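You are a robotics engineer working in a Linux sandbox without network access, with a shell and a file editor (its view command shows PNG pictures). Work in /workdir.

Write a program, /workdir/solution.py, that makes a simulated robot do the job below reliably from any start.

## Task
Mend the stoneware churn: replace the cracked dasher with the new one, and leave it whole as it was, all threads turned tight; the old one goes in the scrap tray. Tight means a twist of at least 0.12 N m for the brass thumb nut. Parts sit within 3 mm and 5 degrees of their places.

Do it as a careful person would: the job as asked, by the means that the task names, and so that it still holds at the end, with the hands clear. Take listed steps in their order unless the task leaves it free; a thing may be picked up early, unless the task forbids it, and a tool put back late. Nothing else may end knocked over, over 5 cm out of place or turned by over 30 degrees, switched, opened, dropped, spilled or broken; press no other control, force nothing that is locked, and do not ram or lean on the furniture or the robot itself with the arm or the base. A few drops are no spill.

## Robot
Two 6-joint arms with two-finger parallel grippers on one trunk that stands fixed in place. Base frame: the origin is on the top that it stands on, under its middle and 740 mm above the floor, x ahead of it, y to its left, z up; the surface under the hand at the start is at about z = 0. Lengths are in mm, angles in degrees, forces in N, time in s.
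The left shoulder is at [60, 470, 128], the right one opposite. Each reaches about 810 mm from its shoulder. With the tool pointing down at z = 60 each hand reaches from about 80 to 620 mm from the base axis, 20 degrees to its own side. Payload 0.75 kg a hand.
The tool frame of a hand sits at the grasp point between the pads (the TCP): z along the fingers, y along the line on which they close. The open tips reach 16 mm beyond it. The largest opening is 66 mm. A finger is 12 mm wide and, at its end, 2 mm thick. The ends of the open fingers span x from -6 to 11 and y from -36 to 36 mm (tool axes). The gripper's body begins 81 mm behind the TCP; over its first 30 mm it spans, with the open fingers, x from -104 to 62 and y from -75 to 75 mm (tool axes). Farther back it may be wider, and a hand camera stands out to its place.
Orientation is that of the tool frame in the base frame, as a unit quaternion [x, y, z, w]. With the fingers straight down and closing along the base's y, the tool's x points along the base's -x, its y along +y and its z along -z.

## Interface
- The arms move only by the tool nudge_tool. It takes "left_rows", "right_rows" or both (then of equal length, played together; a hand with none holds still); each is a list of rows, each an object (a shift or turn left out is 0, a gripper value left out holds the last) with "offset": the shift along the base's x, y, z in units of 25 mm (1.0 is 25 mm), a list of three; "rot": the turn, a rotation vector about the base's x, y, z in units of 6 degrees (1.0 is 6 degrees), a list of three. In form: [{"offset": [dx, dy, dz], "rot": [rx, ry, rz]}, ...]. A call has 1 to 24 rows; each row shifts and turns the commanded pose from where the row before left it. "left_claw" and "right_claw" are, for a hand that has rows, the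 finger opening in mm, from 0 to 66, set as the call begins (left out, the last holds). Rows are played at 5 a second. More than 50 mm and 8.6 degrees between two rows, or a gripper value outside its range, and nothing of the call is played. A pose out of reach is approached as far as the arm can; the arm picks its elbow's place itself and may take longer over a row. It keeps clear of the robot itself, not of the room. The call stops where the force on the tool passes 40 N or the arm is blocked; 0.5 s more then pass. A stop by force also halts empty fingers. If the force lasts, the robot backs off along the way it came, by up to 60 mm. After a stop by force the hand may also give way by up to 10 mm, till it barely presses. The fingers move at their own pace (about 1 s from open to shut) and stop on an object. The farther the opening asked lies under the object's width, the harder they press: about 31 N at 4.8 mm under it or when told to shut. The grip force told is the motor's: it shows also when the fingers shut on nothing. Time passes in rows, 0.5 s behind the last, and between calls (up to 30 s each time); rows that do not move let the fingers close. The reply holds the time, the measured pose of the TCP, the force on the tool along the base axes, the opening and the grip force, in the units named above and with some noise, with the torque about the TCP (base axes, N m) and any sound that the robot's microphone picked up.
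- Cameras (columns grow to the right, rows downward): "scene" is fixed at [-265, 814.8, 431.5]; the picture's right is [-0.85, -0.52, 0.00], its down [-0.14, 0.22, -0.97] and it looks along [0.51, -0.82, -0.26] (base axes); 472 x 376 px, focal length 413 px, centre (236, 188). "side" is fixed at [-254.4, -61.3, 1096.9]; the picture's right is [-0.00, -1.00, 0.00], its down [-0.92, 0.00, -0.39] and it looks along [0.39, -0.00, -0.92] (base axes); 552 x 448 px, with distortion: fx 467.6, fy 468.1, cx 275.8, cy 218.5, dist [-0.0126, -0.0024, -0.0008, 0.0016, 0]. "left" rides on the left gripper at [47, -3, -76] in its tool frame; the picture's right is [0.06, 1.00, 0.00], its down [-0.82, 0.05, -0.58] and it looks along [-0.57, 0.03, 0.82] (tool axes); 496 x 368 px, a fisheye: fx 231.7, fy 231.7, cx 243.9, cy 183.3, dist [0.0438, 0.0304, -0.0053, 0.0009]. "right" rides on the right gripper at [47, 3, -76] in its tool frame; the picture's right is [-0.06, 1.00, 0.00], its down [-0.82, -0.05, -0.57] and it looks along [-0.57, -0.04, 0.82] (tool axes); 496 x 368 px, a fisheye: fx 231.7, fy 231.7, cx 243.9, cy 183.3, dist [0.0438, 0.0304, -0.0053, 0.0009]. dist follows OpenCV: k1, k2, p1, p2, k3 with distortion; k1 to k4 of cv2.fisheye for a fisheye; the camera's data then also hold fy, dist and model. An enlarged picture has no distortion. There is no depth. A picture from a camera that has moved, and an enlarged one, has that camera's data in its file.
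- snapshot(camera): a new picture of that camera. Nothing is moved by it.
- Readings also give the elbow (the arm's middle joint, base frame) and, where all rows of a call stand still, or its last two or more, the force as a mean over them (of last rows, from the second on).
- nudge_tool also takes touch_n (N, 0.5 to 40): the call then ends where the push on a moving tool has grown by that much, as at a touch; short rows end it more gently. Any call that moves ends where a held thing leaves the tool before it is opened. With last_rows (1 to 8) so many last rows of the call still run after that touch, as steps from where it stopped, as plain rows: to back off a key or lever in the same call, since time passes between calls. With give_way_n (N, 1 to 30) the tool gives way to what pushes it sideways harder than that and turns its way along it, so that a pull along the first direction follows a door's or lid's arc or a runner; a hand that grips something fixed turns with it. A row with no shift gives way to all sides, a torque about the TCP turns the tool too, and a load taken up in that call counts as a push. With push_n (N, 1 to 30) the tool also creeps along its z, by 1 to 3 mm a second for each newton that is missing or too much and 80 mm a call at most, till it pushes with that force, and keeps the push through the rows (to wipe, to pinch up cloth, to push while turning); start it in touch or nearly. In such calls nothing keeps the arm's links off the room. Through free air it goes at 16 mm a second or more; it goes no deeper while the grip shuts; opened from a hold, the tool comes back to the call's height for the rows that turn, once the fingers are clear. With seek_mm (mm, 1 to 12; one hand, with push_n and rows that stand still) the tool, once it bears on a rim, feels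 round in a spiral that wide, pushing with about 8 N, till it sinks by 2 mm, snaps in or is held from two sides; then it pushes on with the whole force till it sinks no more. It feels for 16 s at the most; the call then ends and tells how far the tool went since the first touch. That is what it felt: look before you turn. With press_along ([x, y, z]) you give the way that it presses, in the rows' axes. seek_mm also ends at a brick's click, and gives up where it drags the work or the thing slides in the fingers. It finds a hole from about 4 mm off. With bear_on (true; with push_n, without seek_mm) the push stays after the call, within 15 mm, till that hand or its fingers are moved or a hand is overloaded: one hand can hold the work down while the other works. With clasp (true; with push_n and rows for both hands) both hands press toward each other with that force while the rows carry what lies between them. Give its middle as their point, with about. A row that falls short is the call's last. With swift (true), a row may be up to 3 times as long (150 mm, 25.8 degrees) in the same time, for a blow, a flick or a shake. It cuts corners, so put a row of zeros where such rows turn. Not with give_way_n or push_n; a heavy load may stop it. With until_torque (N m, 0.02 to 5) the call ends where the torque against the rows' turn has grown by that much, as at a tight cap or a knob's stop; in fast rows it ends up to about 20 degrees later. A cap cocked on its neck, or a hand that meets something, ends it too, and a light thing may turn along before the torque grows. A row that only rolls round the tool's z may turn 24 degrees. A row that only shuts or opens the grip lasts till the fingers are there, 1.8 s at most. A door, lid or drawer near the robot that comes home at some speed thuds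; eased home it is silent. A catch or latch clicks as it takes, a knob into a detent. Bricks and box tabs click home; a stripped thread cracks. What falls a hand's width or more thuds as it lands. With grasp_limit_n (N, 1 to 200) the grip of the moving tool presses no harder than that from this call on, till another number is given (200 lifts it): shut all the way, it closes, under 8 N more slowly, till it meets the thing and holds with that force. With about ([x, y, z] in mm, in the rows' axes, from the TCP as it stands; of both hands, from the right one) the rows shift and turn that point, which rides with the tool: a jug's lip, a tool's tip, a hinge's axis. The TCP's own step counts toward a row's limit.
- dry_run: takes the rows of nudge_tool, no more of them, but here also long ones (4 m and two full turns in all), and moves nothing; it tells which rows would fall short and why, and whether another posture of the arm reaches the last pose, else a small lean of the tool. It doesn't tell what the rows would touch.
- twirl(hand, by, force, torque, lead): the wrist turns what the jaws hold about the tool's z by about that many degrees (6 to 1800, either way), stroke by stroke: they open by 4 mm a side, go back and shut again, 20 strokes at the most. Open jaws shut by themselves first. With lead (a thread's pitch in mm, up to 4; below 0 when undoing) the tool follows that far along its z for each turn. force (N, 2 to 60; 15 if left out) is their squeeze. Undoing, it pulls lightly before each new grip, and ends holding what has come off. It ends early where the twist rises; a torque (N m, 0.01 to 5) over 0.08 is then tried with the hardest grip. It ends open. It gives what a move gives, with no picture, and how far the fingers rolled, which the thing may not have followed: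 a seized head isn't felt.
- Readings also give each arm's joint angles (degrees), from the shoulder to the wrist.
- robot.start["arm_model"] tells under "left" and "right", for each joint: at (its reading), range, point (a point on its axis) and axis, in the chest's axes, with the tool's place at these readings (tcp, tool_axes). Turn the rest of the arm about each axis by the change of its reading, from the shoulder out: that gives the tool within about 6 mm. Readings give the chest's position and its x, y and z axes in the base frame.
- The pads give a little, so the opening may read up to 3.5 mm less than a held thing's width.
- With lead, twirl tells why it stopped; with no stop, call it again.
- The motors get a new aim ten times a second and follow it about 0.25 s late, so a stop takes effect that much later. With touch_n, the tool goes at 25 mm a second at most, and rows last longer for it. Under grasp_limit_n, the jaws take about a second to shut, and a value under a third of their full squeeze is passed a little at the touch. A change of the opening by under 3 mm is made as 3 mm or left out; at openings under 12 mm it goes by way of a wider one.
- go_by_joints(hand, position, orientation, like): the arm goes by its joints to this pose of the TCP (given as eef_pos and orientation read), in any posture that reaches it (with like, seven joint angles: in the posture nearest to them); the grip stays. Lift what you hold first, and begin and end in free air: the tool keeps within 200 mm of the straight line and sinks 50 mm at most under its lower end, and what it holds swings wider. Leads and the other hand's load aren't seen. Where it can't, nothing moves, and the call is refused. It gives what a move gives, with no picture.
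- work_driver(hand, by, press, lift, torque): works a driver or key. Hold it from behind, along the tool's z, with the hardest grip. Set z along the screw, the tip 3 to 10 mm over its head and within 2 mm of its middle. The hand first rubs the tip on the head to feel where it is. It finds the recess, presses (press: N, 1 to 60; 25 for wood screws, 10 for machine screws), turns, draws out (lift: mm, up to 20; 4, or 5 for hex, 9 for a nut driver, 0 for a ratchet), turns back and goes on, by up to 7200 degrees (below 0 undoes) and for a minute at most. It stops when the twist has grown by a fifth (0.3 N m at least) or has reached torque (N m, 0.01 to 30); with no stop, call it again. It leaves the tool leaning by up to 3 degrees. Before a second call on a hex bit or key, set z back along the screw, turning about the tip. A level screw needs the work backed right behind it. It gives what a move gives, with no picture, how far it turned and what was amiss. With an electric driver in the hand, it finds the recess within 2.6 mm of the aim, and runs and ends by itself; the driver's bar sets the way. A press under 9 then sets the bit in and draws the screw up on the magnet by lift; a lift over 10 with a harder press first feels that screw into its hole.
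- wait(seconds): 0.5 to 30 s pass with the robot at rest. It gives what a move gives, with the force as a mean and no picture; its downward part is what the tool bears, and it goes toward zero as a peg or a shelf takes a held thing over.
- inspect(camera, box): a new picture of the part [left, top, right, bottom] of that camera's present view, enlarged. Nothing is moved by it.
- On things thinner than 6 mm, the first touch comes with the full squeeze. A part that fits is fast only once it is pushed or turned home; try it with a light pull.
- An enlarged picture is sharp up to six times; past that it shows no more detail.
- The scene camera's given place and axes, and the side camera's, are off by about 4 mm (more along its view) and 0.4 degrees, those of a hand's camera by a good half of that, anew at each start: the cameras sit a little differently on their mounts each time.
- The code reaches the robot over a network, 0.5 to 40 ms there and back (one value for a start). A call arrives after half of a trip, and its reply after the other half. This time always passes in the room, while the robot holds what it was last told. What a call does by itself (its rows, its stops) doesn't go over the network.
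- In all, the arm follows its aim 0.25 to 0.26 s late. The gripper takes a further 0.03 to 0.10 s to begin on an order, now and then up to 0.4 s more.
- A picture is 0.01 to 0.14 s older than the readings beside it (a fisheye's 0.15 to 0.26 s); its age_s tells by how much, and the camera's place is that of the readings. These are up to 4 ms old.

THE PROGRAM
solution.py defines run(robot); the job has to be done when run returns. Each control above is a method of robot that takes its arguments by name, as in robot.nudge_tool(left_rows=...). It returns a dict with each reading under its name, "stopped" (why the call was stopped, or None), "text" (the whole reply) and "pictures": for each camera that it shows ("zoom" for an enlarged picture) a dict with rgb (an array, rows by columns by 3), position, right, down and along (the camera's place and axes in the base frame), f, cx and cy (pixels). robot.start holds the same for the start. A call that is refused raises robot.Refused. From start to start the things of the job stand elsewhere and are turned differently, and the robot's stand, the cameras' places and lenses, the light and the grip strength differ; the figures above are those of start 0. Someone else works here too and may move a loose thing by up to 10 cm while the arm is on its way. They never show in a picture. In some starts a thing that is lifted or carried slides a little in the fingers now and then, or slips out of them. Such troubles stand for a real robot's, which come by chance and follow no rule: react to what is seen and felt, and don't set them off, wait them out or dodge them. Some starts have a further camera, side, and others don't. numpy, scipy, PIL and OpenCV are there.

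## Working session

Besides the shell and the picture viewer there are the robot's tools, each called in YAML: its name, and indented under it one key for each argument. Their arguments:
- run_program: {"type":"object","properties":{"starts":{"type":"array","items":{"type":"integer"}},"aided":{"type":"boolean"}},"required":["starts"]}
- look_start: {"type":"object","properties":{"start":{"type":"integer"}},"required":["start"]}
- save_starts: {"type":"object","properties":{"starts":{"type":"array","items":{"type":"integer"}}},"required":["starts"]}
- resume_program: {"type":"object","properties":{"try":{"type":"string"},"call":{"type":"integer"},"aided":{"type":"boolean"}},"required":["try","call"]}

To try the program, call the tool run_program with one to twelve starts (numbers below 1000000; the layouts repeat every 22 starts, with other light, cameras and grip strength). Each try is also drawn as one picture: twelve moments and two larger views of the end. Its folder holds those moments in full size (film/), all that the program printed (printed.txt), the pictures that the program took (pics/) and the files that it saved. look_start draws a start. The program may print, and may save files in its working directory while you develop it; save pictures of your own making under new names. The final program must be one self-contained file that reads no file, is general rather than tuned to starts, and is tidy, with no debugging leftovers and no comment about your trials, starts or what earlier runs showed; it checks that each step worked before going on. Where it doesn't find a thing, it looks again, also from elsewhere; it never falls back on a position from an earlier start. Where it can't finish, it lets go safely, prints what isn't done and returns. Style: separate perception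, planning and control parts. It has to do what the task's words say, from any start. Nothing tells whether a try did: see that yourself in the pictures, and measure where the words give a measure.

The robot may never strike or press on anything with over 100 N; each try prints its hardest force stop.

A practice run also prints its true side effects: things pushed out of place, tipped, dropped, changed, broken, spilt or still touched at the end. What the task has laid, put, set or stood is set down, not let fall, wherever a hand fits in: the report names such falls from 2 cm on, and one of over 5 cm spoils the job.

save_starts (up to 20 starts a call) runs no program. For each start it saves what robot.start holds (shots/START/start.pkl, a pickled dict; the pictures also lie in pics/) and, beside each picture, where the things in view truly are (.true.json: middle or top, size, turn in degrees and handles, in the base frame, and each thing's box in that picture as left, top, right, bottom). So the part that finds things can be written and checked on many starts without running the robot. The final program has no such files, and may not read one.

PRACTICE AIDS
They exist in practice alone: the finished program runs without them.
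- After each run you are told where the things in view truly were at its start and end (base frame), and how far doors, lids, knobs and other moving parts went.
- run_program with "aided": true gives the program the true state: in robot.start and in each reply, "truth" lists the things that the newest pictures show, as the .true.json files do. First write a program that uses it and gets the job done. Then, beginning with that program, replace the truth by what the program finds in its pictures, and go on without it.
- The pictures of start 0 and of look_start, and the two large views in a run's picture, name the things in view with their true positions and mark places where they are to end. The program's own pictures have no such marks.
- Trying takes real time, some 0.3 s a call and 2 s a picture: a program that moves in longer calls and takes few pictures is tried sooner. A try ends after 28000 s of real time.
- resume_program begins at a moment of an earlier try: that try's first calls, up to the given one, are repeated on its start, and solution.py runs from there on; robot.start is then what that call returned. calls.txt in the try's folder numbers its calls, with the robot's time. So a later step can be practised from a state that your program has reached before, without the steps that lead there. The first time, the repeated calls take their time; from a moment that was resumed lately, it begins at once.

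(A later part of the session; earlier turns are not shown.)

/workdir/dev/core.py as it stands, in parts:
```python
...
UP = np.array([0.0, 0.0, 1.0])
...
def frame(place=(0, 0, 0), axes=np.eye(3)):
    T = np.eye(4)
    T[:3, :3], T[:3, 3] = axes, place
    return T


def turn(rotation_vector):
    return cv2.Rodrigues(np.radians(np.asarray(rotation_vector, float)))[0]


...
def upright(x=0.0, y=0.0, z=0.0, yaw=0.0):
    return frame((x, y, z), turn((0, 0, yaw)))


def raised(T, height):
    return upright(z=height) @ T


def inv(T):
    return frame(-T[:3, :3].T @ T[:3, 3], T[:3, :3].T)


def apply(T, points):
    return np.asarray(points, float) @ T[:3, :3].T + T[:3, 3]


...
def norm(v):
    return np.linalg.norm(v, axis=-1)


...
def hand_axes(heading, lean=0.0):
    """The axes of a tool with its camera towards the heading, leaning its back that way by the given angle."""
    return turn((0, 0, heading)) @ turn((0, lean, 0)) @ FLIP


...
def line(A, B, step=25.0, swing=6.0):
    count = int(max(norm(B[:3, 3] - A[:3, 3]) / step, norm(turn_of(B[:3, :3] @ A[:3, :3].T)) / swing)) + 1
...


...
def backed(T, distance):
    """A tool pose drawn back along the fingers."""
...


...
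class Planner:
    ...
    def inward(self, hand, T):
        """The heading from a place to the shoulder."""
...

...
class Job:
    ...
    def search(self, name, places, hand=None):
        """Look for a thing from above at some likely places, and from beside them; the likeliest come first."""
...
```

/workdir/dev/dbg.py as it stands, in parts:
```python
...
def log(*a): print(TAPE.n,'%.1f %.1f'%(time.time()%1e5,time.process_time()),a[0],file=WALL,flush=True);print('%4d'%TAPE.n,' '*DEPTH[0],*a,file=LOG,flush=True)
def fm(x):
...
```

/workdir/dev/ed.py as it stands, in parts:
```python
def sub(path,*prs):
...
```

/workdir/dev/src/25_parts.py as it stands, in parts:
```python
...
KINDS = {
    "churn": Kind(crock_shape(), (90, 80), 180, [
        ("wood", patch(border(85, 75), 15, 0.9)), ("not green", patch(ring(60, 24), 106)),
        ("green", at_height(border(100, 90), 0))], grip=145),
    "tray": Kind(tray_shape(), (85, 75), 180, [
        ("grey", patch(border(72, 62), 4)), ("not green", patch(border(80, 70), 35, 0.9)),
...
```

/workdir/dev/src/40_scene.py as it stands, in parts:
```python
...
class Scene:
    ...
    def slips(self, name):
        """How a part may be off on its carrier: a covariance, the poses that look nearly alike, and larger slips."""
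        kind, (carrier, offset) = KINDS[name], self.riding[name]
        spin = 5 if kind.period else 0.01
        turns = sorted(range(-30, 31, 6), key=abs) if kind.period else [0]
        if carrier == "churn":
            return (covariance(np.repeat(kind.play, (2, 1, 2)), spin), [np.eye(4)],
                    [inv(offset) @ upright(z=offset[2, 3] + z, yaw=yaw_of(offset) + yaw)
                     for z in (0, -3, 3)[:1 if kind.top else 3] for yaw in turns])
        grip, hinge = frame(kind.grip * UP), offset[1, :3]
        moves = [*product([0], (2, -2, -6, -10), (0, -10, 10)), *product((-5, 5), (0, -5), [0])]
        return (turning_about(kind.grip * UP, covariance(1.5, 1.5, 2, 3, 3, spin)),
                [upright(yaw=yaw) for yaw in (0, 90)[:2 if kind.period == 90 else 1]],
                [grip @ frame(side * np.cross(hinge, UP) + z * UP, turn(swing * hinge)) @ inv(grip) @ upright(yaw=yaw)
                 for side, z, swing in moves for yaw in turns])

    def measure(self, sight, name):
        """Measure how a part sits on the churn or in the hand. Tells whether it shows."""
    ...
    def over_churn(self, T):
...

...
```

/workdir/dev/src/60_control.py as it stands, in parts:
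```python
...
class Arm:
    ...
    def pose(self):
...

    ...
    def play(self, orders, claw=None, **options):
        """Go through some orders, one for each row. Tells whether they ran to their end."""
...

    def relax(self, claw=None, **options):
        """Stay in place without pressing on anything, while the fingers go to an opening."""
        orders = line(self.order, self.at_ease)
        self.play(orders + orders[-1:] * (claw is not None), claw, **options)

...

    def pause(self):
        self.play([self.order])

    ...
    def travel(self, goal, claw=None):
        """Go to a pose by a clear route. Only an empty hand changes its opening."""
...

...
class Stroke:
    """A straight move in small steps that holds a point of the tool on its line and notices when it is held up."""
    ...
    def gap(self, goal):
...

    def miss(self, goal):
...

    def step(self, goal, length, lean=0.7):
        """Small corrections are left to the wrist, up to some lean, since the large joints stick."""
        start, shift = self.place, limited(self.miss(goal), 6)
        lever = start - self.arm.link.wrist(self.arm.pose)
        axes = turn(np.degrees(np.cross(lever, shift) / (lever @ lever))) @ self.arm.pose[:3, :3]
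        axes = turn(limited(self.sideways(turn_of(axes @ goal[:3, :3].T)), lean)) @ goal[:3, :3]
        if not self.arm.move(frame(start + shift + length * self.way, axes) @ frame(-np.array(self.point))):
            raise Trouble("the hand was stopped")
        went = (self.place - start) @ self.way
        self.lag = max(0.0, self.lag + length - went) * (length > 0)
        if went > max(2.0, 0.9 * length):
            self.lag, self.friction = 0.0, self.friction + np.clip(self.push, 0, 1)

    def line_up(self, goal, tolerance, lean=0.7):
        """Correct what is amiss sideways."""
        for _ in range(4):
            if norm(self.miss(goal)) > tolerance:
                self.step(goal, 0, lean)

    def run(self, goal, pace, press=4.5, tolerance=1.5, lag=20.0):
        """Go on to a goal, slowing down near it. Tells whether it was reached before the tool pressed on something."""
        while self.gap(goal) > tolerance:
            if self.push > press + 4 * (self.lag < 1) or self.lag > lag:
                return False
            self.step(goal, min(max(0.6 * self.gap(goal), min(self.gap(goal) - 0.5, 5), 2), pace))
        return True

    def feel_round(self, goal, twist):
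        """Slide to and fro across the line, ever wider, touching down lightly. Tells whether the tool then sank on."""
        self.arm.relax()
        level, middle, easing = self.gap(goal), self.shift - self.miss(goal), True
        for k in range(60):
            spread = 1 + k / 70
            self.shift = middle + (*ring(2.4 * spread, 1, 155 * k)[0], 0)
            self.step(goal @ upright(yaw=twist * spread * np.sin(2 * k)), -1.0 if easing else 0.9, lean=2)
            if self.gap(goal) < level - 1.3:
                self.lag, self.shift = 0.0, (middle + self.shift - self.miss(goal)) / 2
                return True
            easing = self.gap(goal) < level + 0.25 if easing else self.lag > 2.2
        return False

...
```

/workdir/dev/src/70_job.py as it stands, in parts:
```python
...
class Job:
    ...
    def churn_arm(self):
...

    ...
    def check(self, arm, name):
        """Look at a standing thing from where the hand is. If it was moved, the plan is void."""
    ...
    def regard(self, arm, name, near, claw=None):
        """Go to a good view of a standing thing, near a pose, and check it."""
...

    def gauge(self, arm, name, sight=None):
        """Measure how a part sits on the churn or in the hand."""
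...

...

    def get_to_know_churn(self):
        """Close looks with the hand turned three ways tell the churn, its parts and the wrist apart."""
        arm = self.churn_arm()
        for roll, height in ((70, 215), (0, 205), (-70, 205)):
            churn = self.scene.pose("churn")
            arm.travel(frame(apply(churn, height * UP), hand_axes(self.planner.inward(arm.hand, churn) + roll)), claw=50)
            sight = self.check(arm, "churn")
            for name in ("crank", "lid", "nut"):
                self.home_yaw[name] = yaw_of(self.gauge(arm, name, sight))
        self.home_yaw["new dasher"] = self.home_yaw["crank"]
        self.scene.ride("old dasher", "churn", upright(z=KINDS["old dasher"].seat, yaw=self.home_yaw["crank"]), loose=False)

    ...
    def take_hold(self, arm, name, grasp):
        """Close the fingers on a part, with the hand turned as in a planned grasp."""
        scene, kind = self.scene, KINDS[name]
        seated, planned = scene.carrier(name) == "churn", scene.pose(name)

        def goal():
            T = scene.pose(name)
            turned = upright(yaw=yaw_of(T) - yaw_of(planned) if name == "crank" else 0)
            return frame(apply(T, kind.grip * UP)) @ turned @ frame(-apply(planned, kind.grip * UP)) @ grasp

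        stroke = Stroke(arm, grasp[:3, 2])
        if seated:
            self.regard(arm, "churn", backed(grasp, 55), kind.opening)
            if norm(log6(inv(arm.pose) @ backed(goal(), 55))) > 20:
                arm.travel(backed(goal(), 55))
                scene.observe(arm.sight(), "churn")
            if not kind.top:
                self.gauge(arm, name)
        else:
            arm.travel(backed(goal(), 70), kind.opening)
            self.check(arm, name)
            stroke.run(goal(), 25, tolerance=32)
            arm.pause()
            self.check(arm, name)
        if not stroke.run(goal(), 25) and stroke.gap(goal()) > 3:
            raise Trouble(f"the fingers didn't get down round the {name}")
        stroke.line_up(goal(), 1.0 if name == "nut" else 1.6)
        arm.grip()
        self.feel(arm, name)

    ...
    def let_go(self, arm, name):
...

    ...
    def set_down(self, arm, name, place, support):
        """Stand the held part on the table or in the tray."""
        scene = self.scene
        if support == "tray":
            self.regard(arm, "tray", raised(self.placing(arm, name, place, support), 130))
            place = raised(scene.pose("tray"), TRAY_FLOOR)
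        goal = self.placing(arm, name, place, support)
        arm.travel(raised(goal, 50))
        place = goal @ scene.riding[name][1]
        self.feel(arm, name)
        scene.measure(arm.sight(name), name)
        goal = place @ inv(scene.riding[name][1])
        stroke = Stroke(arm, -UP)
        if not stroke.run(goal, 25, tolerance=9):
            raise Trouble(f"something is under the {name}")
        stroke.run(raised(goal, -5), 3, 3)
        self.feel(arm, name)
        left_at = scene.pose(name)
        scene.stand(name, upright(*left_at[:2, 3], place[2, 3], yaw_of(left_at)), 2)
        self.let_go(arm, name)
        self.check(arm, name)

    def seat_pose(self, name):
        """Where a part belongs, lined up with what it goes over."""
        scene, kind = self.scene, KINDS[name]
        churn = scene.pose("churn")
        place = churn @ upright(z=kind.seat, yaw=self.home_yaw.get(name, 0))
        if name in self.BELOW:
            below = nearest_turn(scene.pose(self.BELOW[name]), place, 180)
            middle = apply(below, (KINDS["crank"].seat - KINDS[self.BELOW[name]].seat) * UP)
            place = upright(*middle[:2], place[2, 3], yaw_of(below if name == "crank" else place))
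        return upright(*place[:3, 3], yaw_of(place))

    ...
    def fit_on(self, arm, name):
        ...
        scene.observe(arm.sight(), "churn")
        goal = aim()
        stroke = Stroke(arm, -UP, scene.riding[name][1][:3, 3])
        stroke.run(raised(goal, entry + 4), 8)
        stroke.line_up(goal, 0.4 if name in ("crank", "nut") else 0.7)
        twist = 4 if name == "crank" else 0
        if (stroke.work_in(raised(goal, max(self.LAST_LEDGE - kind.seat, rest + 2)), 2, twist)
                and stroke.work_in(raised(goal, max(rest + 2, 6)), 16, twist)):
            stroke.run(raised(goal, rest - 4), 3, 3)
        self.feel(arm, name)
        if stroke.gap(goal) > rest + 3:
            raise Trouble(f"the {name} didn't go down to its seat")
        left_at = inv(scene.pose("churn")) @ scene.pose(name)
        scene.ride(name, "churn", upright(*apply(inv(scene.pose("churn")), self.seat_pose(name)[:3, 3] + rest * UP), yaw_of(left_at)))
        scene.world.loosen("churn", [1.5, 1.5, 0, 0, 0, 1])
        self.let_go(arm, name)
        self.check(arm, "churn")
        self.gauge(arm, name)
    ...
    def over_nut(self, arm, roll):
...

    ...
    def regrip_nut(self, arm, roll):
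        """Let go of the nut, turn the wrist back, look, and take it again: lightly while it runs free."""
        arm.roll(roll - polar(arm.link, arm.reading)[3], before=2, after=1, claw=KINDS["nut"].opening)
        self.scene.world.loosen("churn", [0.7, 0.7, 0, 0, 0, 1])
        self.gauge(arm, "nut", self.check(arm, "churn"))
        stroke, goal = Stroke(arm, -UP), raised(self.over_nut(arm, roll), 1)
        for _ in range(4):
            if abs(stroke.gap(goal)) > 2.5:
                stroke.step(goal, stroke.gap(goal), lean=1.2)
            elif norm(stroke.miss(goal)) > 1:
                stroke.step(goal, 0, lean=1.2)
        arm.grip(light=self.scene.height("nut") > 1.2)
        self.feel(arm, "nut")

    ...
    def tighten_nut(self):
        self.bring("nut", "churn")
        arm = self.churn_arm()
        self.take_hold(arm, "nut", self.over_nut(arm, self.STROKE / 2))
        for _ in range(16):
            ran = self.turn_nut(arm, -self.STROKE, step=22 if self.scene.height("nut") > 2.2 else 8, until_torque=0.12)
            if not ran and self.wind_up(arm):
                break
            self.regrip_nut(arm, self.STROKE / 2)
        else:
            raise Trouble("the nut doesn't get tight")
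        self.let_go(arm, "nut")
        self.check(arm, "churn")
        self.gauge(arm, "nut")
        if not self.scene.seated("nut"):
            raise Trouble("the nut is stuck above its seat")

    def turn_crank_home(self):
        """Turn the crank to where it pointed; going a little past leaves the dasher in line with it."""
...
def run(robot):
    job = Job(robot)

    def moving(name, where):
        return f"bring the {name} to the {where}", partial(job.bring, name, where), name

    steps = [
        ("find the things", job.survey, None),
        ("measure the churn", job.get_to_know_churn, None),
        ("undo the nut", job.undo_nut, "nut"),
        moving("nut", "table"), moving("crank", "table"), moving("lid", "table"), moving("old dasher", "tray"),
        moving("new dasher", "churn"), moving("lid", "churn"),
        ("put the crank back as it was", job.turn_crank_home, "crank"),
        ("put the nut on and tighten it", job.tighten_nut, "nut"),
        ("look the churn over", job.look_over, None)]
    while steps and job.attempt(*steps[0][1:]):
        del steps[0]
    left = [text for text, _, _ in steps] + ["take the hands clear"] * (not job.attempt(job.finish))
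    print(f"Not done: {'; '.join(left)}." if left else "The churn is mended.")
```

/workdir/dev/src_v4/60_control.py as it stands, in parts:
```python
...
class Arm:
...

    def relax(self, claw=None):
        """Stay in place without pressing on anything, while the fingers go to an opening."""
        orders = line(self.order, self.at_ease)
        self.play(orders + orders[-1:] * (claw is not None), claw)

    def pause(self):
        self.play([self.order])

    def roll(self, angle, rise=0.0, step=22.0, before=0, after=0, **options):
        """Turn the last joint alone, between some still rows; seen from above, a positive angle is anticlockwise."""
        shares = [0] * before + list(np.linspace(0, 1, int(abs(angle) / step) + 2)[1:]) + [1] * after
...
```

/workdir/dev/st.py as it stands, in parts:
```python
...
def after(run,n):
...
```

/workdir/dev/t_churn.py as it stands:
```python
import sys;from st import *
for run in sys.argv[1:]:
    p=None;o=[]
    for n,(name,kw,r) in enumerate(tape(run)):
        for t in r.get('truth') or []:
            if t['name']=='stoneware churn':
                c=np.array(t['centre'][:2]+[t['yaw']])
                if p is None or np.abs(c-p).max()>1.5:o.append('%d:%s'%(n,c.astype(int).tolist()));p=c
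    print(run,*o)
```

```bash
cd /workdir/dev; cat src/25_parts.py; grep -n "class Fit" -A32 src/20_shapes.py
```

```text
# ============================================================================
# Perception: what the things look like. Each has its origin on its axis, at its foot.
# ============================================================================

def fingers(opening):
    shape = Shape()
    for side in (-1, 1):
        inner, root = opening / 2, opening / 2 + 3.5
        tip = [(x, side * y, 16) for x, y in rect(-1.85, 8.2, inner, inner + 1.6)]
        knuckle = [(x, side * y, -20) for x, y in rect(-14.8, 15.2, root, root + 14.4)]
        shape.wedge(tip, knuckle, [6, 1, 6, 0], [16, 0, 16, 0])
    return shape


def finger_shadow(opening):
    """The fingers with a margin, as things that hide others."""
    shape = Shape()
    for side in (-1, 1):
        inner = opening / 2 - 1.5
        tip = [(x, side * y, 17.5) for x, y in rect(-3.5, 9.5, inner, inner + 5)]
        shape.wedge(tip, [(x, side * y, -60) for x, y in rect(-31, 25, inner, inner + 38)])
        shape.prism(rect(-25, 22, *sorted(side * (inner + np.array([22, 75])))), -75, -38, along=0, up=0)
    return shape


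def crock_shape():
    """The board, the crock, and the rod in it with its stud. The board counts most, since it alone shows the turn."""
    shape = Shape().lathe([(0, 15), (65.3, 15), (65.3, 105), (63.5, 106), (58, 106), (57, 105), (57, 25)],
                          count=60, rungs=0, weights=[0, 1, 1, 1, 1])
    shape.solids = []
    for k in range(12):
        shape.add(Shape().prism(rect(57.5, 62.5, -15.4, 15.4), 15, 104.5, along=0, up=0), upright(yaw=30 * k))
    shape.prism(rect(-90, 90, -80, 80), 0, 15.1, along=24, up=0, top=2, bottom=0)
    shape.lathe([(0, 30), (4, 30), (4, 141.6), (3, 142)], count=12, rungs=8, weights=[0, 1])
    return shape.lathe([(0, 142), (3, 142), (3, 152), (2.1, 153), (0, 153)], count=12, rungs=6, weights=[0, 1, 1])


def dasher_shaft(lower_rungs):
    """Its lower end can't be made out in the dark of the crock."""
    return (Shape().lathe([(0, 0), (10, 0), (10, 62)], rungs=lower_rungs, weights=[0])
            .lathe([(0, 62), (10, 62), (10, 99), (8, 99)], count=24, rungs=3, weights=[0, 1])
            .prism(hexagon(17), 99, 111, along=5, bottom=0).lathe([(9, 111), (4.5, 111), (4.5, 100)], count=16))


def dasher_shape():
    shape = dasher_shaft(5)
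    for k in range(4):
        shape.add(Shape().prism(rect(10, 50, -2.5, 2.5), 0, 60, along=[6, 1, 6, 0], up=[0, 6, 6, 0]), upright(yaw=90 * k))
    return shape


def lid_shape():
    return (Shape().lathe([(0, 6), (66, 6), (66, 14.9), (62.9, 17.9), (23, 17.9)], count=72, rungs=0)
            .lathe([(30, 17.9), (23, 17.9), (23, 27), (22, 28), (12, 28), (12, 0)], count=32, rungs=0, weights=[0.5, 1, 1, 1]))


def crank_shape():
    return (Shape().lathe([(0, 0), (17, 0), (17, 12), (8, 12)], count=36, rungs=3).hole(hexagon(18), 12)
            .prism(rect(14, 65.5, -6.7, 6.7), 0.8, 7.2, along=[8, 2, 8, 0], up=0)
            .lathe([(0, 8.4), (8.9, 8.4), (8.9, 40), (7.4, 42), (0, 42)], at=(56, 0), count=16, rungs=5, weights=[0.5, 1, 1]))


def nut_shape():
    return (Shape().lathe([(0, 0), (13.1, 0), (13.1, 11)], count=24, rungs=2, weights=[0.2])
            .lathe([(12.58, 0), (12.58, 12), (3.36, 12), (3.36, 0)], count=40, rungs=0, weights=[1, 0.5]))


def tray_shape():
    """Only its outside shows reliably, since it is of bright metal."""
    shape = Shape().prism(rect(-85, 85, -75, 75), 1, 35, along=14, up=0, bottom=0.3)
    shape.solids = []
    for k, (out, side) in enumerate([(85, 75), (75, 85)] * 2):
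        shape.add(Shape().prism(rect(out - 3, out, -side, side), 1, 35, along=0, up=0), upright(yaw=90 * k))
    return shape


def leaflet_shape():
    near, far = ([(x, -97, 0), (x, -1, 265), (x, 1, 265), (x, 97, 0)] for x in (-210, 210))
    return Shape().wedge(near, far, [16, 0, 16, 0], [30, 30, 0, 30]).wedge(far, near, [16, 0, 16, 0])


def robot_shape():
    """The mast, and the feet of both arms."""
    shape = Shape().lathe([(0, 0), (48, 0), (48, 70)], rungs=0)
    shape.wedge(at_height(rect(-35, 30, -28, 28), 60), at_height(rect(-230, -150, -28, 28), 600))
    for y in (-470, 470):
        shape.lathe([(0, 0), (105, 0), (105, 25)], at=(60, y), rungs=0).lathe([(0, 0), (65, 0), (65, 150)], at=(60, y), rungs=0)
        shape.prism(rect(-140, 60, y - 55, y + 55), 0, 80, along=0, up=0)
    return shape


def patch(outline, z, inner=0.0):
    """Points that fill an outline round the origin."""
    return at_height(np.vstack([outline * share for share in np.linspace(inner, 1, 4)]), z)


def border(x, y):
    """Points along a rectangle of these half sizes."""
    corners = rect(-x, x, -y, y)
    return np.vstack([a + spread(12) * (b - a) for a, b in zip(corners, np.roll(corners, -1, 0))])


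@dataclass(eq=False)
class Kind:
    shape: Shape
    half: tuple           # half its length and width; a width of 0 stands for a circle
    period: float         # the turn after which it looks about the same; 0 if round
    marks: list           # colours, and level patches of points where they show
    seat: float = 0.0     # height of its foot in the churn
    entry: float = 0.0    # height of its foot where it begins to go over what holds it there
    play: tuple = ()      # how far it may be off there: sideways, in height and in tilt
    grip: float = 0.0     # height over its foot at which the fingers work on it
    depth: float = 0.0    # how far that place lies beyond the TCP
    width: float = 0.0    # between the fingers
    opening: float = 0.0
    top: Shape = None     # what shows of it in the churn, if not all
    thin: bool = False    # whether its marks are narrower than a cell of the map

    def grasp(self, T, axes, aside=2.0):
        """The tool pose with these axes that has the part between its pads, a little aside, where they are wider."""
        return frame(apply(T, self.grip * UP), axes) @ frame((-aside, 0, -self.depth))

    @property
    def radius(self):
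        return norm(self.half)

    def distance(self, T, points):
        """How far points on the table lie from the footprint."""
        local = (points - T[:2, 3]) @ T[:2, :2]
        return norm(np.maximum(np.abs(local) - self.half, 0)) if self.half[1] else norm(local) - self.radius


ROD_TOP = 153.0
TRAY_FLOOR = 4.0


def dasher_kind():
    cross = np.vstack([ring(r, 4) for r in range(15, 50, 5)])
    marks = [("not green", at_height(points, z)) for points, z in ((cross, 10), (cross, 55), (ring(4, 4), 80), (ring(4, 4), 105))]
    return Kind(dasher_shape(), (51, 0), 90, marks + [("green", at_height(ring(62, 24), 0))],
                seat=30, entry=ROD_TOP, play=(1.2, 0.4, 0.3), grip=86, width=20, opening=42,
                top=dasher_shaft(0), thin=True)


KINDS = {
    "churn": Kind(crock_shape(), (90, 80), 180, [
        ("wood", patch(border(85, 75), 15, 0.9)), ("not green", patch(ring(60, 24), 106)),
        ("green", at_height(border(100, 90), 0))], grip=145),
    "tray": Kind(tray_shape(), (85, 75), 180, [
        ("grey", patch(border(72, 62), 4)), ("not green", patch(border(80, 70), 35, 0.9)),
        ("green", at_height(border(95, 85), 0))]),
    "leaflet": Kind(leaflet_shape(), (210, 97), 180, [
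        *[("not green", patch(border(203, 92 - 0.36 * z), z, 0.7)) for z in (0, 100, 200)],
        ("green", at_height(border(222, 109), 0))]),
    "new dasher": dasher_kind(),
    "old dasher": dasher_kind(),
    "lid": Kind(lid_shape(), (66, 0), 0, [("wood", patch(ring(60, 24), 18)), ("green", at_height(ring(76, 24), 0))],
                seat=100, entry=141, play=(1.5, 0.7, 0.5), grip=24, depth=12.5, width=46, opening=64),
    "crank": Kind(crank_shape(), (66, 0), 360, [
        ("red", patch(ring(14, 12), 12, 0.8)), ("red", at_height(np.c_[np.arange(20, 46, 3), np.zeros(9)], 7)),
        ("green", at_height(border(52, 26) + (25, 0), 0))],
        seat=129, entry=141, play=(1.2, 1, 3), grip=7, depth=13, width=34, opening=50),
    "nut": Kind(nut_shape(), (14, 0), 0, [("wood", patch(ring(9, 8), 12, 0.5)), ("green", at_height(ring(24, 16), 0))],
                seat=142, entry=ROD_TOP, play=(1.2, 1.5, 1), grip=7, depth=12, width=26, opening=40),
}
ROBOT = robot_shape()
137:class Fit(NamedTuple):
138-    pose: np.ndarray
139-    doubt: np.ndarray   # covariance of the pose
140-    match: float        # share of the visible outline that lies on edges
141-    seen: float         # share of the outline that is visible
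142-
143-    @property
144-    def merit(self):
145-        """For comparing poses that hide more or less of a thing."""
146-        return self.match * np.sqrt(self.seen)
147-
148-    @property
149-    def good(self):
150-        """Enough to confirm a thing where it is expected; the less of it shows, the better that has to match."""
151-        return self.match > 0.66 + 0.8 * max(0.25 - self.seen, 0) and self.seen > 0.08
152-
153-    @property
154-    def sure(self):
155-        """Enough to tell a thing that was searched for."""
156-        return self.match > 0.71
157-
158-
159-class View:
160-    """A picture with its lens; its methods take points in the camera's frame."""
161-
162-    def __init__(self, picture):
163-        self.rgb = np.asarray(picture["rgb"])
164-        self.size = np.array(self.rgb.shape[1::-1])
165-        axes = np.array([picture["right"], picture["down"], picture["along"]], float).T
166-        self.pose = frame(picture["position"], Rotation.from_matrix(axes).as_matrix())
167-        self.focal = np.array([picture["f"], picture.get("fy", picture["f"])], float)
168-        self.centre = np.array([picture["cx"], picture["cy"]], float) - 0.5
169-        self.fisheye, self.dist = picture.get("model") == "fisheye", picture.get("dist")
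```

```bash
cd /workdir; python tools/l.py 025_start49 352 441 . | grep -v "^[0-9]* [<>]" | cut -c1-135 | sed -n 1,200p | awk 'NR<26 || /roll|relax|pause|measure/'
```

```text
352  l s0.0 <[259 10.2 179.9]|124 t0.2> [-1 1 -5] gap 16.7 [-0.5 -1.3] lag 0.0 push -11
353  l s0.0 <[259.7 8.2 180.8]|124 t0.6> [3 -5 -1] gap 17.6 [-1.4 0.9] lag 0.0 push -6
354  l s0.0 <[258.6 8.5 181.2]|124 t0.7> [6 -15 2] gap 18.0 [-0.1 0.6] lag 0.0 push -4
355  l s2.0 <[258.1 9.3 178]|124 t0.6> [6 -15 4] gap 6.8 [0.4 -0.3] lag 0.0 push -2
356  l s2.0 <[258.6 8.8 176.3]|124 t0.6> [5 -14 4] gap 5.1 [-0.1 0.3] lag 0.3 push -1
357  l s2.0 <[258.3 9.3 173.8]|124 t0.5> [6 -16 4] gap 2.6 [0.2 -0.3] lag 0.0 push -2
358  l s2.0 <[258.6 8.9 172]|123 t0.5> [6 -14 4] gap 0.8 [-0.1 0.1] lag 0.2 push -1
359  l s3.0 <[258.7 8.5 169.1]|124 t0.6> [6 -15 6] gap 3.9 [-0.2 0.6] lag 0.0 push 0
360  l s3.0 <[258.6 8.6 169.1]|124 t1.0> [6 -16 7] gap 3.9 [-0.2 0.7] lag 3.0 push 1
361  l s3.0 <[258.6 8.7 169.1]|124 t1.4> [6 -16 9] gap 3.9 [-0.3 0.7] lag 6.0 push 2
362  l s3.0 <[258.5 8.8 169.1]|124 t1.6> [0 -5 0] gap 3.9 [-0.2 0.7] lag 9.0 push -6
363  l s3.0 <[258.5 8.8 169]|124 t1.5> [-2 8 -2] gap 3.8 [-0.3 0.7] lag 11.9 push -8
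364  l s3.0 <[258.5 8.7 169.1]|124 t1.1> [-5 9 -1] gap 3.8 [-0.2 0.6] lag 14.9 push -7
365  l s3.0 <[258.5 8.7 168.9]|124 t1.2> [0 -4 16] gap 3.7 [-0.2 0.7] lag 17.8 push 10
366  l relax <[258.5 8.8 169.1]|124 t1.6> F [3 -8 4] Tz 0.03 op 25.9
367  l let_go <[257.5 13 230.7]|123 t1.1> F [-7 17 -8] Tz 0.00 op 39.9
368 # observe churn m 0.92 s 0.79 <[257.3 9.4 0.1]|-111 t0.1> d [0.1 0 0 0 0 -0.1] 
369 # measure nut m 0.80 s 1.00 <[258 10 147.8]|99 t0.2> d [-0.3 -0.4 -0.2 0 -0.1 -0] off <[-0.9 0.6 147.8]|-150 t0.1> 
370  l travel <[256.7 8.2 216.7]|-97 t0.4> F [-1 3 1] Tz -0.02 op 39.9
371 # observe churn m 0.79 s 0.83 <[257.1 9.6 0.1]|-111 t0.1> d [-0.1 -0.3 0 0 0 -0.1] 
372 # measure nut m 0.87 s 1.00 <[257.4 10.4 148.1]|99 t0.1> d [0.3 0.4 0.2 0.1 0 -0] off <[-1 0.1 148]|-150 t0.2> 
373  l s25.0 <[257.1 9.8 189.2]|-97 t0.8> [8 -18 5] gap 22.1 [0.2 0.8] lag 0.0 push -0
374  l s13.3 <[257.4 10.2 174.3]|-97 t1.0> [7 -18 4] gap 7.2 [0 0.4] lag 0.0 push -2
375  l s5.0 <[257.6 10.1 169.9]|-97 t0.6> [7 -17 3] gap 2.8 [-0.2 0.5] lag 0.6 push -2
376  l s2.3 <[257.4 10.9 167.3]|-97 t0.6> [8 -18 5] gap 0.2 [0 -0.3] lag 0.0 push -1
377  l relax <[257.6 11.4 167.4]|-97 t0.6> F [-4 7 0] Tz -0.02 op 25.2
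378  l roll <[256.1 11.7 166.7]|-36 t0.9> F [3 -6 4] Tz 0.06 op 25.2
379  l roll <[256.2 11.2 166.2]|-101 t0.7> F [-2 3 -2] Tz -0.04 op 40.2
380 # measure nut m 0.89 s 1.00 <[256.5 11.4 147.4]|-111 t0.1> d [-0.1 -0.1 0.2 0 -0.2 0] off <[-1 0 147.3]|0 t0.2> 
381  l relax <[256.1 11.5 166.3]|-101 t0.7> F [-1 1 -3] Tz 0.02 op 28.3
382  l roll <[256.2 11.3 166]|-40 t0.7> F [-1 2 0] Tz 0.06 op 25.5
383  l roll <[256.1 11.9 164.9]|-101 t1.0> F [-2 4 -3] Tz -0.05 op 39.5
384 # measure nut m 0.87 s 1.00 <[256.5 11.3 146.4]|-112 t0.1> d [0 0.1 -0.1 -0.1 -0.2 0] off <[-1 0.2 146.4]|0 t0.2> 
385  l relax <[256.1 12.3 165.1]|-101 t1.1> F [-1 6 -3] Tz 0.00 op 28.0
386  l roll <[254.1 11.9 164.9]|-40 t1.0> F [-1 0 0] Tz -0.02 op 25.9
387  l roll <[255.6 12.2 165.1]|-100 t1.0> F [-1 2 -2] Tz -0.03 op 39.9
388 # measure nut m 0.88 s 1.00 <[255.2 11.5 145.3]|-112 t0.0> d [-0.1 -0.2 -0.3 -0.1 -0.1 0] off <[-1.1 0 145.3]|0 t0.1> 
389  l relax <[255.7 12.2 165.3]|-100 t1.0> F [0 0 -1] Tz 0.00 op 27.6
390  l roll <[254.1 11.8 164.7]|-40 t0.9> F [-1 3 0] Tz 0.01 op 25.9
391  l roll <[254.3 12.1 163.8]|-101 t1.0> F [0 -3 0] Tz -0.07 op 39.9
392 # measure nut m 0.86 s 1.00 <[255.2 11.4 144.3]|-112 t0.1> d [-0.2 0.2 -0.2 0 -0.2 0] off <[-1.2 0.2 144.2]|0 t0.2> 
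393  l relax <[254.4 12.2 163.9]|-101 t1.1> F [3 -6 2] Tz 0.00 op 28.3
395  l roll <[251.7 12.2 164]|-40 t1.0> F [-1 0 1] Tz 0.08 op 25.9
396  l roll <[253.4 12.4 165.6]|-100 t0.8> F [-2 6 -3] Tz -0.04 op 39.9
397 # measure nut m 0.87 s 1.00 <[252.5 12.4 143.6]|-113 t0.2> d [0.1 -0.3 0.2 -0.1 0.1 -0] off <[-1.2 -0.1 143.5]|-0 t0.1> 
398  l relax <[253.2 13.2 165.7]|-100 t1.1> F [-2 3 -4] Tz 0.02 op 27.3
400  l roll <[250.2 12.8 165.1]|-40 t1.1> F [0 -7 7] Tz 0.02 op 25.9
401  l roll <[253 12 166.5]|-100 t0.4> F [4 -8 4] Tz -0.03 op 39.9
402 # measure nut m 0.84 s 1.00 <[251.5 12.1 142.1]|-114 t0.2> d [0 -0.1 -0.7 0.1 -0.2 0] off <[-1.2 -0.3 142.1]|-0 t0.2> 
404  l relax <[251.4 12.4 160.3]|-97 t0.9> F [2 -6 1] Tz 0.02 op 25.2
406  l roll <[250.7 12.4 159.6]|-37 t0.8> F [-1 -1 0] Tz 0.03 op 25.2
407  l roll <[250.8 12 161]|-100 t0.6> F [4 -7 3] Tz -0.01 op 40.2
408 # measure nut m 0.82 s 0.99 <[250.8 12.3 142]|-115 t0.1> d [-0.1 0.1 -0.1 -0.1 -0.1 0] off <[-1.3 -0.2 141.9]|0 t0.2> 
409  l relax <[250.9 12 160.9]|-100 t0.6> F [2 -6 2] Tz 0.02 op 25.2
410  l roll <[250.5 12.2 160.7]|-173 t0.7> F [2 -4 5] Tz -0.19 op 25.2 stopped in row 10 (left hand): the torque grew by the amount ask
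411  l pause <[250.5 12.2 160.7]|-173 t0.7> F [2 -6 4] Tz -0.17 op 25.2
412  l roll <[250.5 12.2 160.7]|-173 t0.7> F [-2 2 0] Tz 0.26 op 25.2
413  l pause <[250.5 12.2 160.7]|-173 t0.7> F [-1 2 0] Tz 0.23 op 25.2
414  l roll <[250.5 12.2 160.7]|-176 t0.8> F [-1 4 0] Tz 0.25 op 25.2
415  l pause <[250.5 12.2 160.7]|-176 t0.8> F [-3 2 0] Tz 0.27 op 25.2
416  l relax <[250.6 12.2 160.8]|-176 t0.8> F [3 -11 -1] Tz -0.18 op 25.2
419 # measure nut m 0.82 s 0.99 <[251 12.5 142.3]|-115 t0.1> d [0 0.4 0.2 -0.1 -0.1 0] off <[-1.3 0.2 142.2]|0 t0.1> 
423 # measure crank m 0.89 s 0.53 <[252 12.7 129.5]|-119 t3.1> d [-0.8 0.9 -0.9 -0.4 -3.5 -3.2] off <[-1.9 1 129.5]|-4 t3.1> 
426 # measure crank m 0.88 s 0.78 <[251.5 12.7 129.5]|-119 t3.0> d [0.2 -0.2 0 0.1 -0.1 0.3] off <[-1.7 0.7 129.5]|-4 t3.0> 
431  l relax <[250.5 12.3 149.6]|61 t0.6> F [-6 14 -7] Tz -0.01 op 33.6
432  l roll <[250.9 12.4 149.5]|70 t0.5> F [1 -3 0] Tz -0.01 op 33.6
433  l roll <[250.9 12.1 149.5]|66 t0.5> F [-1 2 0] Tz -0.01 op 33.6
434  l relax <[250.9 12.1 149.5]|65 t0.5> F [-1 3 0] Tz 0.02 op 33.6
437 # measure crank m 0.90 s 0.78 <[251.1 13.3 129.3]|-114 t3.1> d [-0.2 -0.5 -0.2 0.1 0.1 1.1] off <[-2 0.1 129.2]|1 t3.0> 
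438 # measure lid m 0.96 s 0.70 <[250.9 13.1 100.3]|-115 t0.2> d [-0.3 -0.2 -0.1 -0.1 -0.2 -0] off <[-1.6 0.1 100.2]|-0 t0.3> 
439 # measure crank m 0.91 s 0.78 <[251 13.3 129.3]|-114 t3.1> d [0 0 0 0 0 0] off <[-2 0.1 129.2]|1 t3.0> 
440 # measure nut m 0.83 s 0.97 <[250.7 12.5 141.7]|-115 t0.0> d [0.2 0 -0.6 0 0.1 -0] off <[-1.1 0.2 141.6]|-0 t0.1> 
```

```bash
cd /workdir/dev; python - <<'E'
from ed import sub
sub('src/60_control.py',
(("    def relax(","    def pause("),'''    def relax(self, claw=None):
        """Stay in place without pressing on anything, while the fingers go to an opening."""
        orders = line(self.order, self.at_ease)
        self.play(orders + orders[-1:] * (claw is not None), claw)

    def grip(self, light=False):
        orders = line(self.order, self.at_ease)
        self.play(orders + orders[-1:] * 4, 0, grasp_limit_n=12 if light else 200)

'''),
(("    def line_up(","    def run("),'''    def line_up(self, goal, tolerance, depth=np.inf, lean=0.7):
        """Correct what is amiss sideways and, if it is more than some depth, along the way."""
        for _ in range(4):
            if abs(self.gap(goal)) > depth:
                self.step(goal, self.gap(goal), lean)
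            elif norm(self.miss(goal)) > tolerance:
                self.step(goal, 0, lean)

'''),
("self.lag = max(0.0, self.lag + length - went) * (length > 0)","self.lag = max(0.0, self.lag + length - went) * (length > 0)"),
('''    def feel_round(''','''    def touch_down(self, goal):
        """Go on slowly, a little past a goal, till the held part rests on something."""
        self.run(goal @ frame(5 * self.way @ goal[:3, :3]), 3, 3, lag=5.5)

    def feel_round('''))
sub('src/25_parts.py',("grip=7, depth=12, width=26","grip=7, depth=13, width=26"))
sub('src/40_scene.py',
("""        turns = sorted(range(-30, 31, 6), key=abs) if kind.period else [0]
""","""        swing = 180 if (name, carrier) == ("crank", "churn") else 30 * bool(kind.period)
        turns = sorted(range(-swing, swing + 1, 6), key=abs)
"""),
("turn(swing * hinge)) @ inv(grip) @ upright(yaw=yaw)\n                 for side, z, swing in moves","turn(tilt * hinge)) @ inv(grip) @ upright(yaw=yaw)\n                 for side, z, tilt in moves"))
sub('src/70_job.py',
("""        stroke.line_up(goal(), 1.0 if name == "nut" else 1.6)
""","""        stroke.line_up(goal(), 1.0 if name == "nut" else 1.6, 2.5 if name == "nut" else 3.5)
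"""),
("        stroke.run(raised(goal, -5), 3, 3)\n","        stroke.touch_down(goal)\n"),
("            stroke.run(raised(goal, rest - 4), 3, 3)\n","            stroke.touch_down(raised(goal, rest))\n"),
(("        stroke, goal = Stroke(arm, -UP), raised(self.over_nut(arm, roll), 1)","        arm.grip(light"),"        Stroke(arm, -UP).line_up(self.over_nut(arm, roll), 1.0, 2.5, lean=1.2)\n"),
("""    def get_to_know_churn(self):""","""    def over_churn(self, arm, roll=0, height=215):
        churn = self.scene.pose("churn")
        return frame(apply(churn, height * UP), hand_axes(self.planner.inward(arm.hand, churn) + roll))

    def find_crank(self):
        \"\"\"The nut may take the crank along as it turns.\"\"\"
        arm = self.churn_arm()
        self.gauge(arm, "crank", self.regard(arm, "churn", self.over_churn(arm), 50))

    def get_to_know_churn(self):"""),
("""            churn = self.scene.pose("churn")
            arm.travel(frame(apply(churn, height * UP), hand_axes(self.planner.inward(arm.hand, churn) + roll)), claw=50)
""","""            arm.travel(self.over_churn(arm, roll, height), claw=50)
"""),
("""            churn = scene.pose("churn")
            above = frame(apply(churn, 215 * UP), hand_axes(self.planner.inward(arm.hand, churn) + roll))
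            sight = self.regard(arm, "churn", above, 66)
""","""            sight = self.regard(arm, "churn", self.over_churn(arm, roll), 66)
"""),
("""        arm = self.churn_arm()
        self.regard(arm, "churn", backed(self.over_nut(arm, 0), 55), 50)
        self.gauge(arm, "crank")
        self.turn_crank_home()
        for name in ("lid", "crank", "nut"):
            self.gauge(arm, name)
""","""        self.find_crank()
        self.turn_crank_home()
        for name in ("lid", "crank", "nut"):
            self.gauge(self.churn_arm(), name)
"""),
("""        self.let_go(arm, "nut")
        self.check(arm, "churn")
        self.gauge(arm, "nut")
""","""        arm.play([arm.order] * 3, KINDS["nut"].opening)   # under the twist, so that nothing turns it back
        self.let_go(arm, "nut")
        self.check(arm, "churn")
        self.gauge(arm, "nut")
"""),
("""        moving("nut", "table"), moving("crank", "table"), moving("lid", "table"), moving("old dasher", "tray"),
""","""        moving("nut", "table"),
        ("see where the crank points", job.find_crank, "crank"),
        moving("crank", "table"), moving("lid", "table"), moving("old dasher", "tray"),
"""))
E
python build.py dbg.py tape.py; export OMP_NUM_THREADS=1 OPENBLAS_NUM_THREADS=1; cat > t_crank.py <<'E'
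from st import *
import time
np.set_printoptions(precision=1,suppress=True,linewidth=200)
run='025_start42'
for n,m in ((100,100),(101,100)):
    sc=after(run,m);s=sight(run,n,sc);t=time.time();r=sc.measure(s,'crank');print(r,fm(sc.pose('crank')),time.time()-t)
E
python t_crank.py; python mock.py 0 12 | cut -c1-200
```

```text
True <[180.6  87.6 130.2]|165 t6.1> 3.897632360458374
True <[180.7  87.5 130.2]|165 t5.9> 4.244217157363892
The churn is mended.
0 sim 462s calls 323 pics 88 cpu 9s nut:l r244/-149/0 crank:l r246/-22/0 lid:l r246/0/0 old:l r246/0/0 old:r r542/-19/0 new:l r492/0/0 lid:l r308/0/0 crank:l r315/0/0 nut:l r314/-39/0 nut:l r244/149/0
  strain [-76.8 523.6 258.5   0.   10.    0.2]
  strain [-76.8 523.6 258.5   0.   10.    0.2]
The churn is mended.
12 sim 452s calls 321 pics 87 cpu 9s nut:r r447/-149/0 crank:r r448/67/0 lid:r r450/0/0 old:l r523/0/10 new:l r311/0/10 lid:r r299/-19/0 crank:r r241/59/0 crank:r r447/142/0 nut:r r288/0/0 nut:r r447/
```

```bash
cd /workdir/dev; python - <<'E'
from ed import sub
sub('src/60_control.py',("self.run(goal @ frame(5 * self.way @ goal[:3, :3]), 3, 3, lag=5.5)","self.run(frame(5 * self.way) @ goal, 3, 3, lag=self.lag + 5.5)"))
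E
python build.py dbg.py tape.py; python mock.py 4 | cut -c1-100
```

```text
The churn is mended.
4 sim 446s calls 307 pics 86 cpu 9s nut:r r476/-149/0 crank:r r478/-13/0 lid:r r478/0/0 old:r r478/0
```

run_program:
  starts: [45,32,33,35]
  aided: true

```text
start 45: the program ran to its end; ended at 595 s after 454 calls; force stops 0; side effects: none; picture: runs/026_start45/film.png
truly, at the start (base frame, mm): stoneware churn middle [214.0, 99.0, 77.0], turned -96.0 degrees; new dasher middle [37.0, -135.0, 56.0], turned 46.0 degrees; wooden churn lid middle [214.0, 99.0, 114.0], turned -96.0 degrees; red churn crank middle [211.0, 73.0, 149.0], turned -96.0 degrees; brass thumb nut middle [214.0, 99.0, 148.0], turned -96.0 degrees; crock scrap top [227.0, -172.0, 4.0], turned -85.0 degrees; scrap tray middle [227.0, -172.0, 18.0], turned -85.0 degrees; leaflet middle [534.0, 63.0, 133.0], turned -94.0 degrees
truly, at the end (base frame, mm): stoneware churn middle [215.0, 102.0, 77.0], turned -95.0 degrees; new dasher middle [215.0, 102.0, 86.0], turned 86.0 degrees; wooden churn lid middle [215.0, 102.0, 114.0], turned -94.0 degrees; red churn crank middle [213.0, 75.0, 149.0], turned -94.0 degrees; brass thumb nut middle [215.0, 102.0, 148.0], turned -80.0 degrees; cracked dasher middle [241.0, -170.0, 60.0], turned -101.0 degrees; crock scrap top [227.0, -172.0, 4.0], turned -85.0 degrees; scrap tray middle [227.0, -172.0, 18.0], turned -85.0 degrees
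The churn is mended.

start 32: the program ran to its end; ended at 661 s after 480 calls; force stops 0; side effects: none; picture: runs/026_start32/film.png
truly, at the start (base frame, mm): stoneware churn middle [212.0, 85.0, 77.0], turned -149.0 degrees; new dasher middle [6.0, -188.0, 56.0], turned -19.0 degrees; wooden churn lid middle [212.0, 85.0, 114.0], turned -149.0 degrees; red churn crank middle [189.0, 71.0, 149.0], turned -149.0 degrees; brass thumb nut middle [212.0, 85.0, 148.0], turned -149.0 degrees; crock scrap top [221.0, -164.0, 4.0], turned -113.0 degrees; scrap tray middle [221.0, -164.0, 18.0], turned -113.0 degrees; leaflet middle [520.0, 45.0, 133.0], turned -84.0 degrees
truly, at the end (base frame, mm): stoneware churn middle [203.0, 94.0, 77.0], turned -155.0 degrees; new dasher middle [204.0, 93.0, 86.0], turned 24.0 degrees; wooden churn lid middle [204.0, 94.0, 114.0], turned -152.0 degrees; red churn crank middle [180.0, 83.0, 149.0], turned -158.0 degrees; brass thumb nut middle [203.0, 94.0, 148.0], turned -1.0 degrees; cracked dasher middle [223.0, -164.0, 60.0], turned -159.0 degrees; crock scrap top [221.0, -164.0, 4.0], turned -113.0 degrees; scrap tray middle [221.0, -164.0, 18.0], turned -113.0 degrees
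The churn is mended.

start 33: the program ran to its end; ended at 666 s after 505 calls; force stops 0; side effects: none; picture: runs/026_start33/film.png
truly, at the start (base frame, mm): stoneware churn middle [203.0, 184.0, 77.0], turned -138.0 degrees; new dasher middle [39.0, -206.0, 56.0], turned -22.0 degrees; wooden churn lid middle [203.0, 184.0, 114.0], turned -138.0 degrees; red churn crank middle [183.0, 166.0, 149.0], turned -138.0 degrees; brass thumb nut middle [203.0, 184.0, 148.0], turned -138.0 degrees; crock scrap top [262.0, -236.0, 4.0], turned -98.0 degrees; leaflet middle [448.0, 124.0, 133.0], turned -92.0 degrees; scrap tray middle [262.0, -236.0, 18.0], turned -98.0 degrees
truly, at the end (base frame, mm): stoneware churn middle [199.0, 186.0, 77.0], turned -140.0 degrees; new dasher middle [200.0, 186.0, 86.0], turned 40.0 degrees; wooden churn lid middle [199.0, 186.0, 114.0], turned -141.0 degrees; red churn crank middle [180.0, 169.0, 149.0], turned -141.0 degrees; brass thumb nut middle [199.0, 186.0, 148.0], turned -59.0 degrees; cracked dasher middle [265.0, -238.0, 60.0], turned -143.0 degrees; crock scrap top [262.0, -236.0, 4.0], turned -98.0 degrees; scrap tray middle [262.0, -236.0, 18.0], turned -98.0 degrees; leaflet middle [448.0, 124.0, 133.0], turned -92.0 degrees
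Setback: the nut doesn't show where it was.
The churn is mended.

start 35: the program ran to its end; ended at 646 s after 497 calls; force stops 0; side effects: none; picture: runs/026_start35/film.png
truly, at the start (base frame, mm): stoneware churn middle [226.0, 117.0, 77.0], turned -101.0 degrees; new dasher middle [64.0, -241.0, 56.0], turned 55.0 degrees; wooden churn lid middle [226.0, 117.0, 114.0], turned -101.0 degrees; red churn crank middle [220.0, 91.0, 149.0], turned -101.0 degrees; brass thumb nut middle [226.0, 117.0, 148.0], turned -101.0 degrees; crock scrap top [245.0, -234.0, 4.0], turned -75.0 degrees; leaflet middle [502.0, 22.0, 133.0], turned -102.0 degrees; scrap tray middle [245.0, -234.0, 18.0], turned -75.0 degrees
truly, at the end (base frame, mm): stoneware churn middle [227.0, 119.0, 77.0], turned -100.0 degrees; new dasher middle [228.0, 119.0, 86.0], turned 81.0 degrees; wooden churn lid middle [228.0, 120.0, 114.0], turned -99.0 degrees; red churn crank middle [224.0, 93.0, 149.0], turned -100.0 degrees; brass thumb nut middle [227.0, 119.0, 148.0], turned -69.0 degrees; cracked dasher middle [247.0, -234.0, 60.0], turned -75.0 degrees; crock scrap top [246.0, -234.0, 4.0], turned -75.0 degrees; scrap tray middle [246.0, -234.0, 18.0], turned -75.0 degrees
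Setback: the hand was stopped.
The churn is mended.
```

```bash
cd /workdir; for r in 026_start33 026_start35; do echo $r; python tools/l.py $r 0 9999 '^ *[0-9]+ +! ' | head -3; done; cd dev; python t_churn.py 026_start45 026_start32 026_start33 026_start35
cat > t_sum.py <<'E'
# t_sum.py RUN... : calls per insertion, searches, lowest matches, hardest pushes
import sys,re,glob
for a in sys.argv[1:]:
  for run in sorted(glob.glob('/workdir/runs/'+a+'*')):
    L=open(run+'/log.txt').read().split('\n');out=[];cur=None;low=[];tz=[]
    for l in L:
        m=re.match(r' *(\d+) +(.*)',l)
        if not m:continue
        n,s=int(m[1]),m[2]
        if s.startswith('> fit_on'):cur=[s.split()[3],n,0,0]
        if cur and re.match(r'\. . s(0\.9|-1\.0) ',s):cur[2]+=1
        if cur and (k:=re.search(r'push (-?\d+)',s)):cur[3]=max(cur[3],int(k[1]))
        if cur and (s.startswith('> let_go') or s.startswith('! fit_on')):out.append('%s%s %d/%d/%dN'%(cur[0],'!'*s.startswith('!'),n-cur[1],cur[2],cur[3]));cur=None
        if (k:=re.match(r'# (measure|find|observe) ([a-z ]+) (True|False) m (\S+) s (\S+)',s)) and (float(k[4])<.7 or k[3]=='False') and float(k[5])>0.08 and n>30:low.append('%d:%s%s %s%s'%(n,k[1][0],k[2][:5],k[4][1:],'F'*(k[3]=='False')))
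        if (k:=re.search(r'pause.*Tz (\S+) op 2[45]',s)):tz.append(k[1])
    print(run.split('/')[-1],*out,'Tz',*tz[-4:]);print('   low:',*low)
E
python t_sum.py 025 026
```

```text
026_start33
403 ! take_hold Trouble("the nut doesn't show where it was")
403 ! bring Trouble("the nut doesn't show where it was")
403 ! tighten_nut Trouble("the nut doesn't show where it was")
026_start35
163 ! lift Trouble('the hand was stopped')
163 ! bring Trouble('the hand was stopped')
026_start45 0:[214, 99, -96] 55:[215, 101, -95]
026_start32 0:[212, 85, -149] 424:[210, 87, -150] 429:[208, 89, -151] 436:[207, 91, -152] 449:[205, 92, -154] 461:[203, 94, -155]
026_start33 0:[203, 184, -138] 473:[201, 186, -139] 484:[199, 186, -140]
026_start35 0:[226, 117, -101] 65:[227, 119, -100]
025_start42 new 30/0/8N lid 50/23/10N crank 32/8/7N nut! 1/0/0N nut 17/0/10N Tz -0.23 0.25 0.25 0.37
   low: 98:onut .53 101:mcrank .66 112:mcrank .62F 114:mcrank .65 117:mcrank .64F 123:ocrank .60F 155:ochurn .46 186:oold d .45F 186:oold d .37 194:onew d .66 237:ochurn .58 404:onut .56 461:ochurn .61
025_start49 new 29/0/6N lid 21/0/8N crank 18/0/6N nut 23/0/10N Tz -0.02 -0.17 0.23 0.27
   low: 149:ochurn .58 151:ochurn .44 179:oold d .53 249:ochurn .59 332:onut .58 384:ochurn .60 388:ochurn .62 392:ochurn .59
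026_start32 new 36/0/10N lid 35/9/12N crank 18/0/10N nut 14/0/8N Tz -0.30 0.23 0.24 0.27
   low: 155:ochurn .55 183:oold d .51 268:mnew d .64 381:onut .58 442:ochurn .64
026_start33 new 37/0/8N lid 23/0/8N crank 40/20/8N nut 13/0/14N Tz 0.18 0.25 0.22 0.28
   low: 182:oold d .66 212:onew d .60 403:onut .66F 409:onut .68 467:ochurn .65 471:ochurn .66
026_start35 new 33/0/5N lid 33/6/8N crank 29/8/10N nut 12/0/9N Tz -0.03 -0.19 0.17 0.27
   low: 414:onut .44
026_start45 new 30/0/7N lid 21/0/10N crank 17/0/9N nut 12/0/7N Tz 0.01 -0.05 -0.28 0.26
   low: 154:ochurn .48 184:oold d .41 186:onew d .68 190:onew d .68 218:onew d .50 262:mnew d .69 361:onut .55
```

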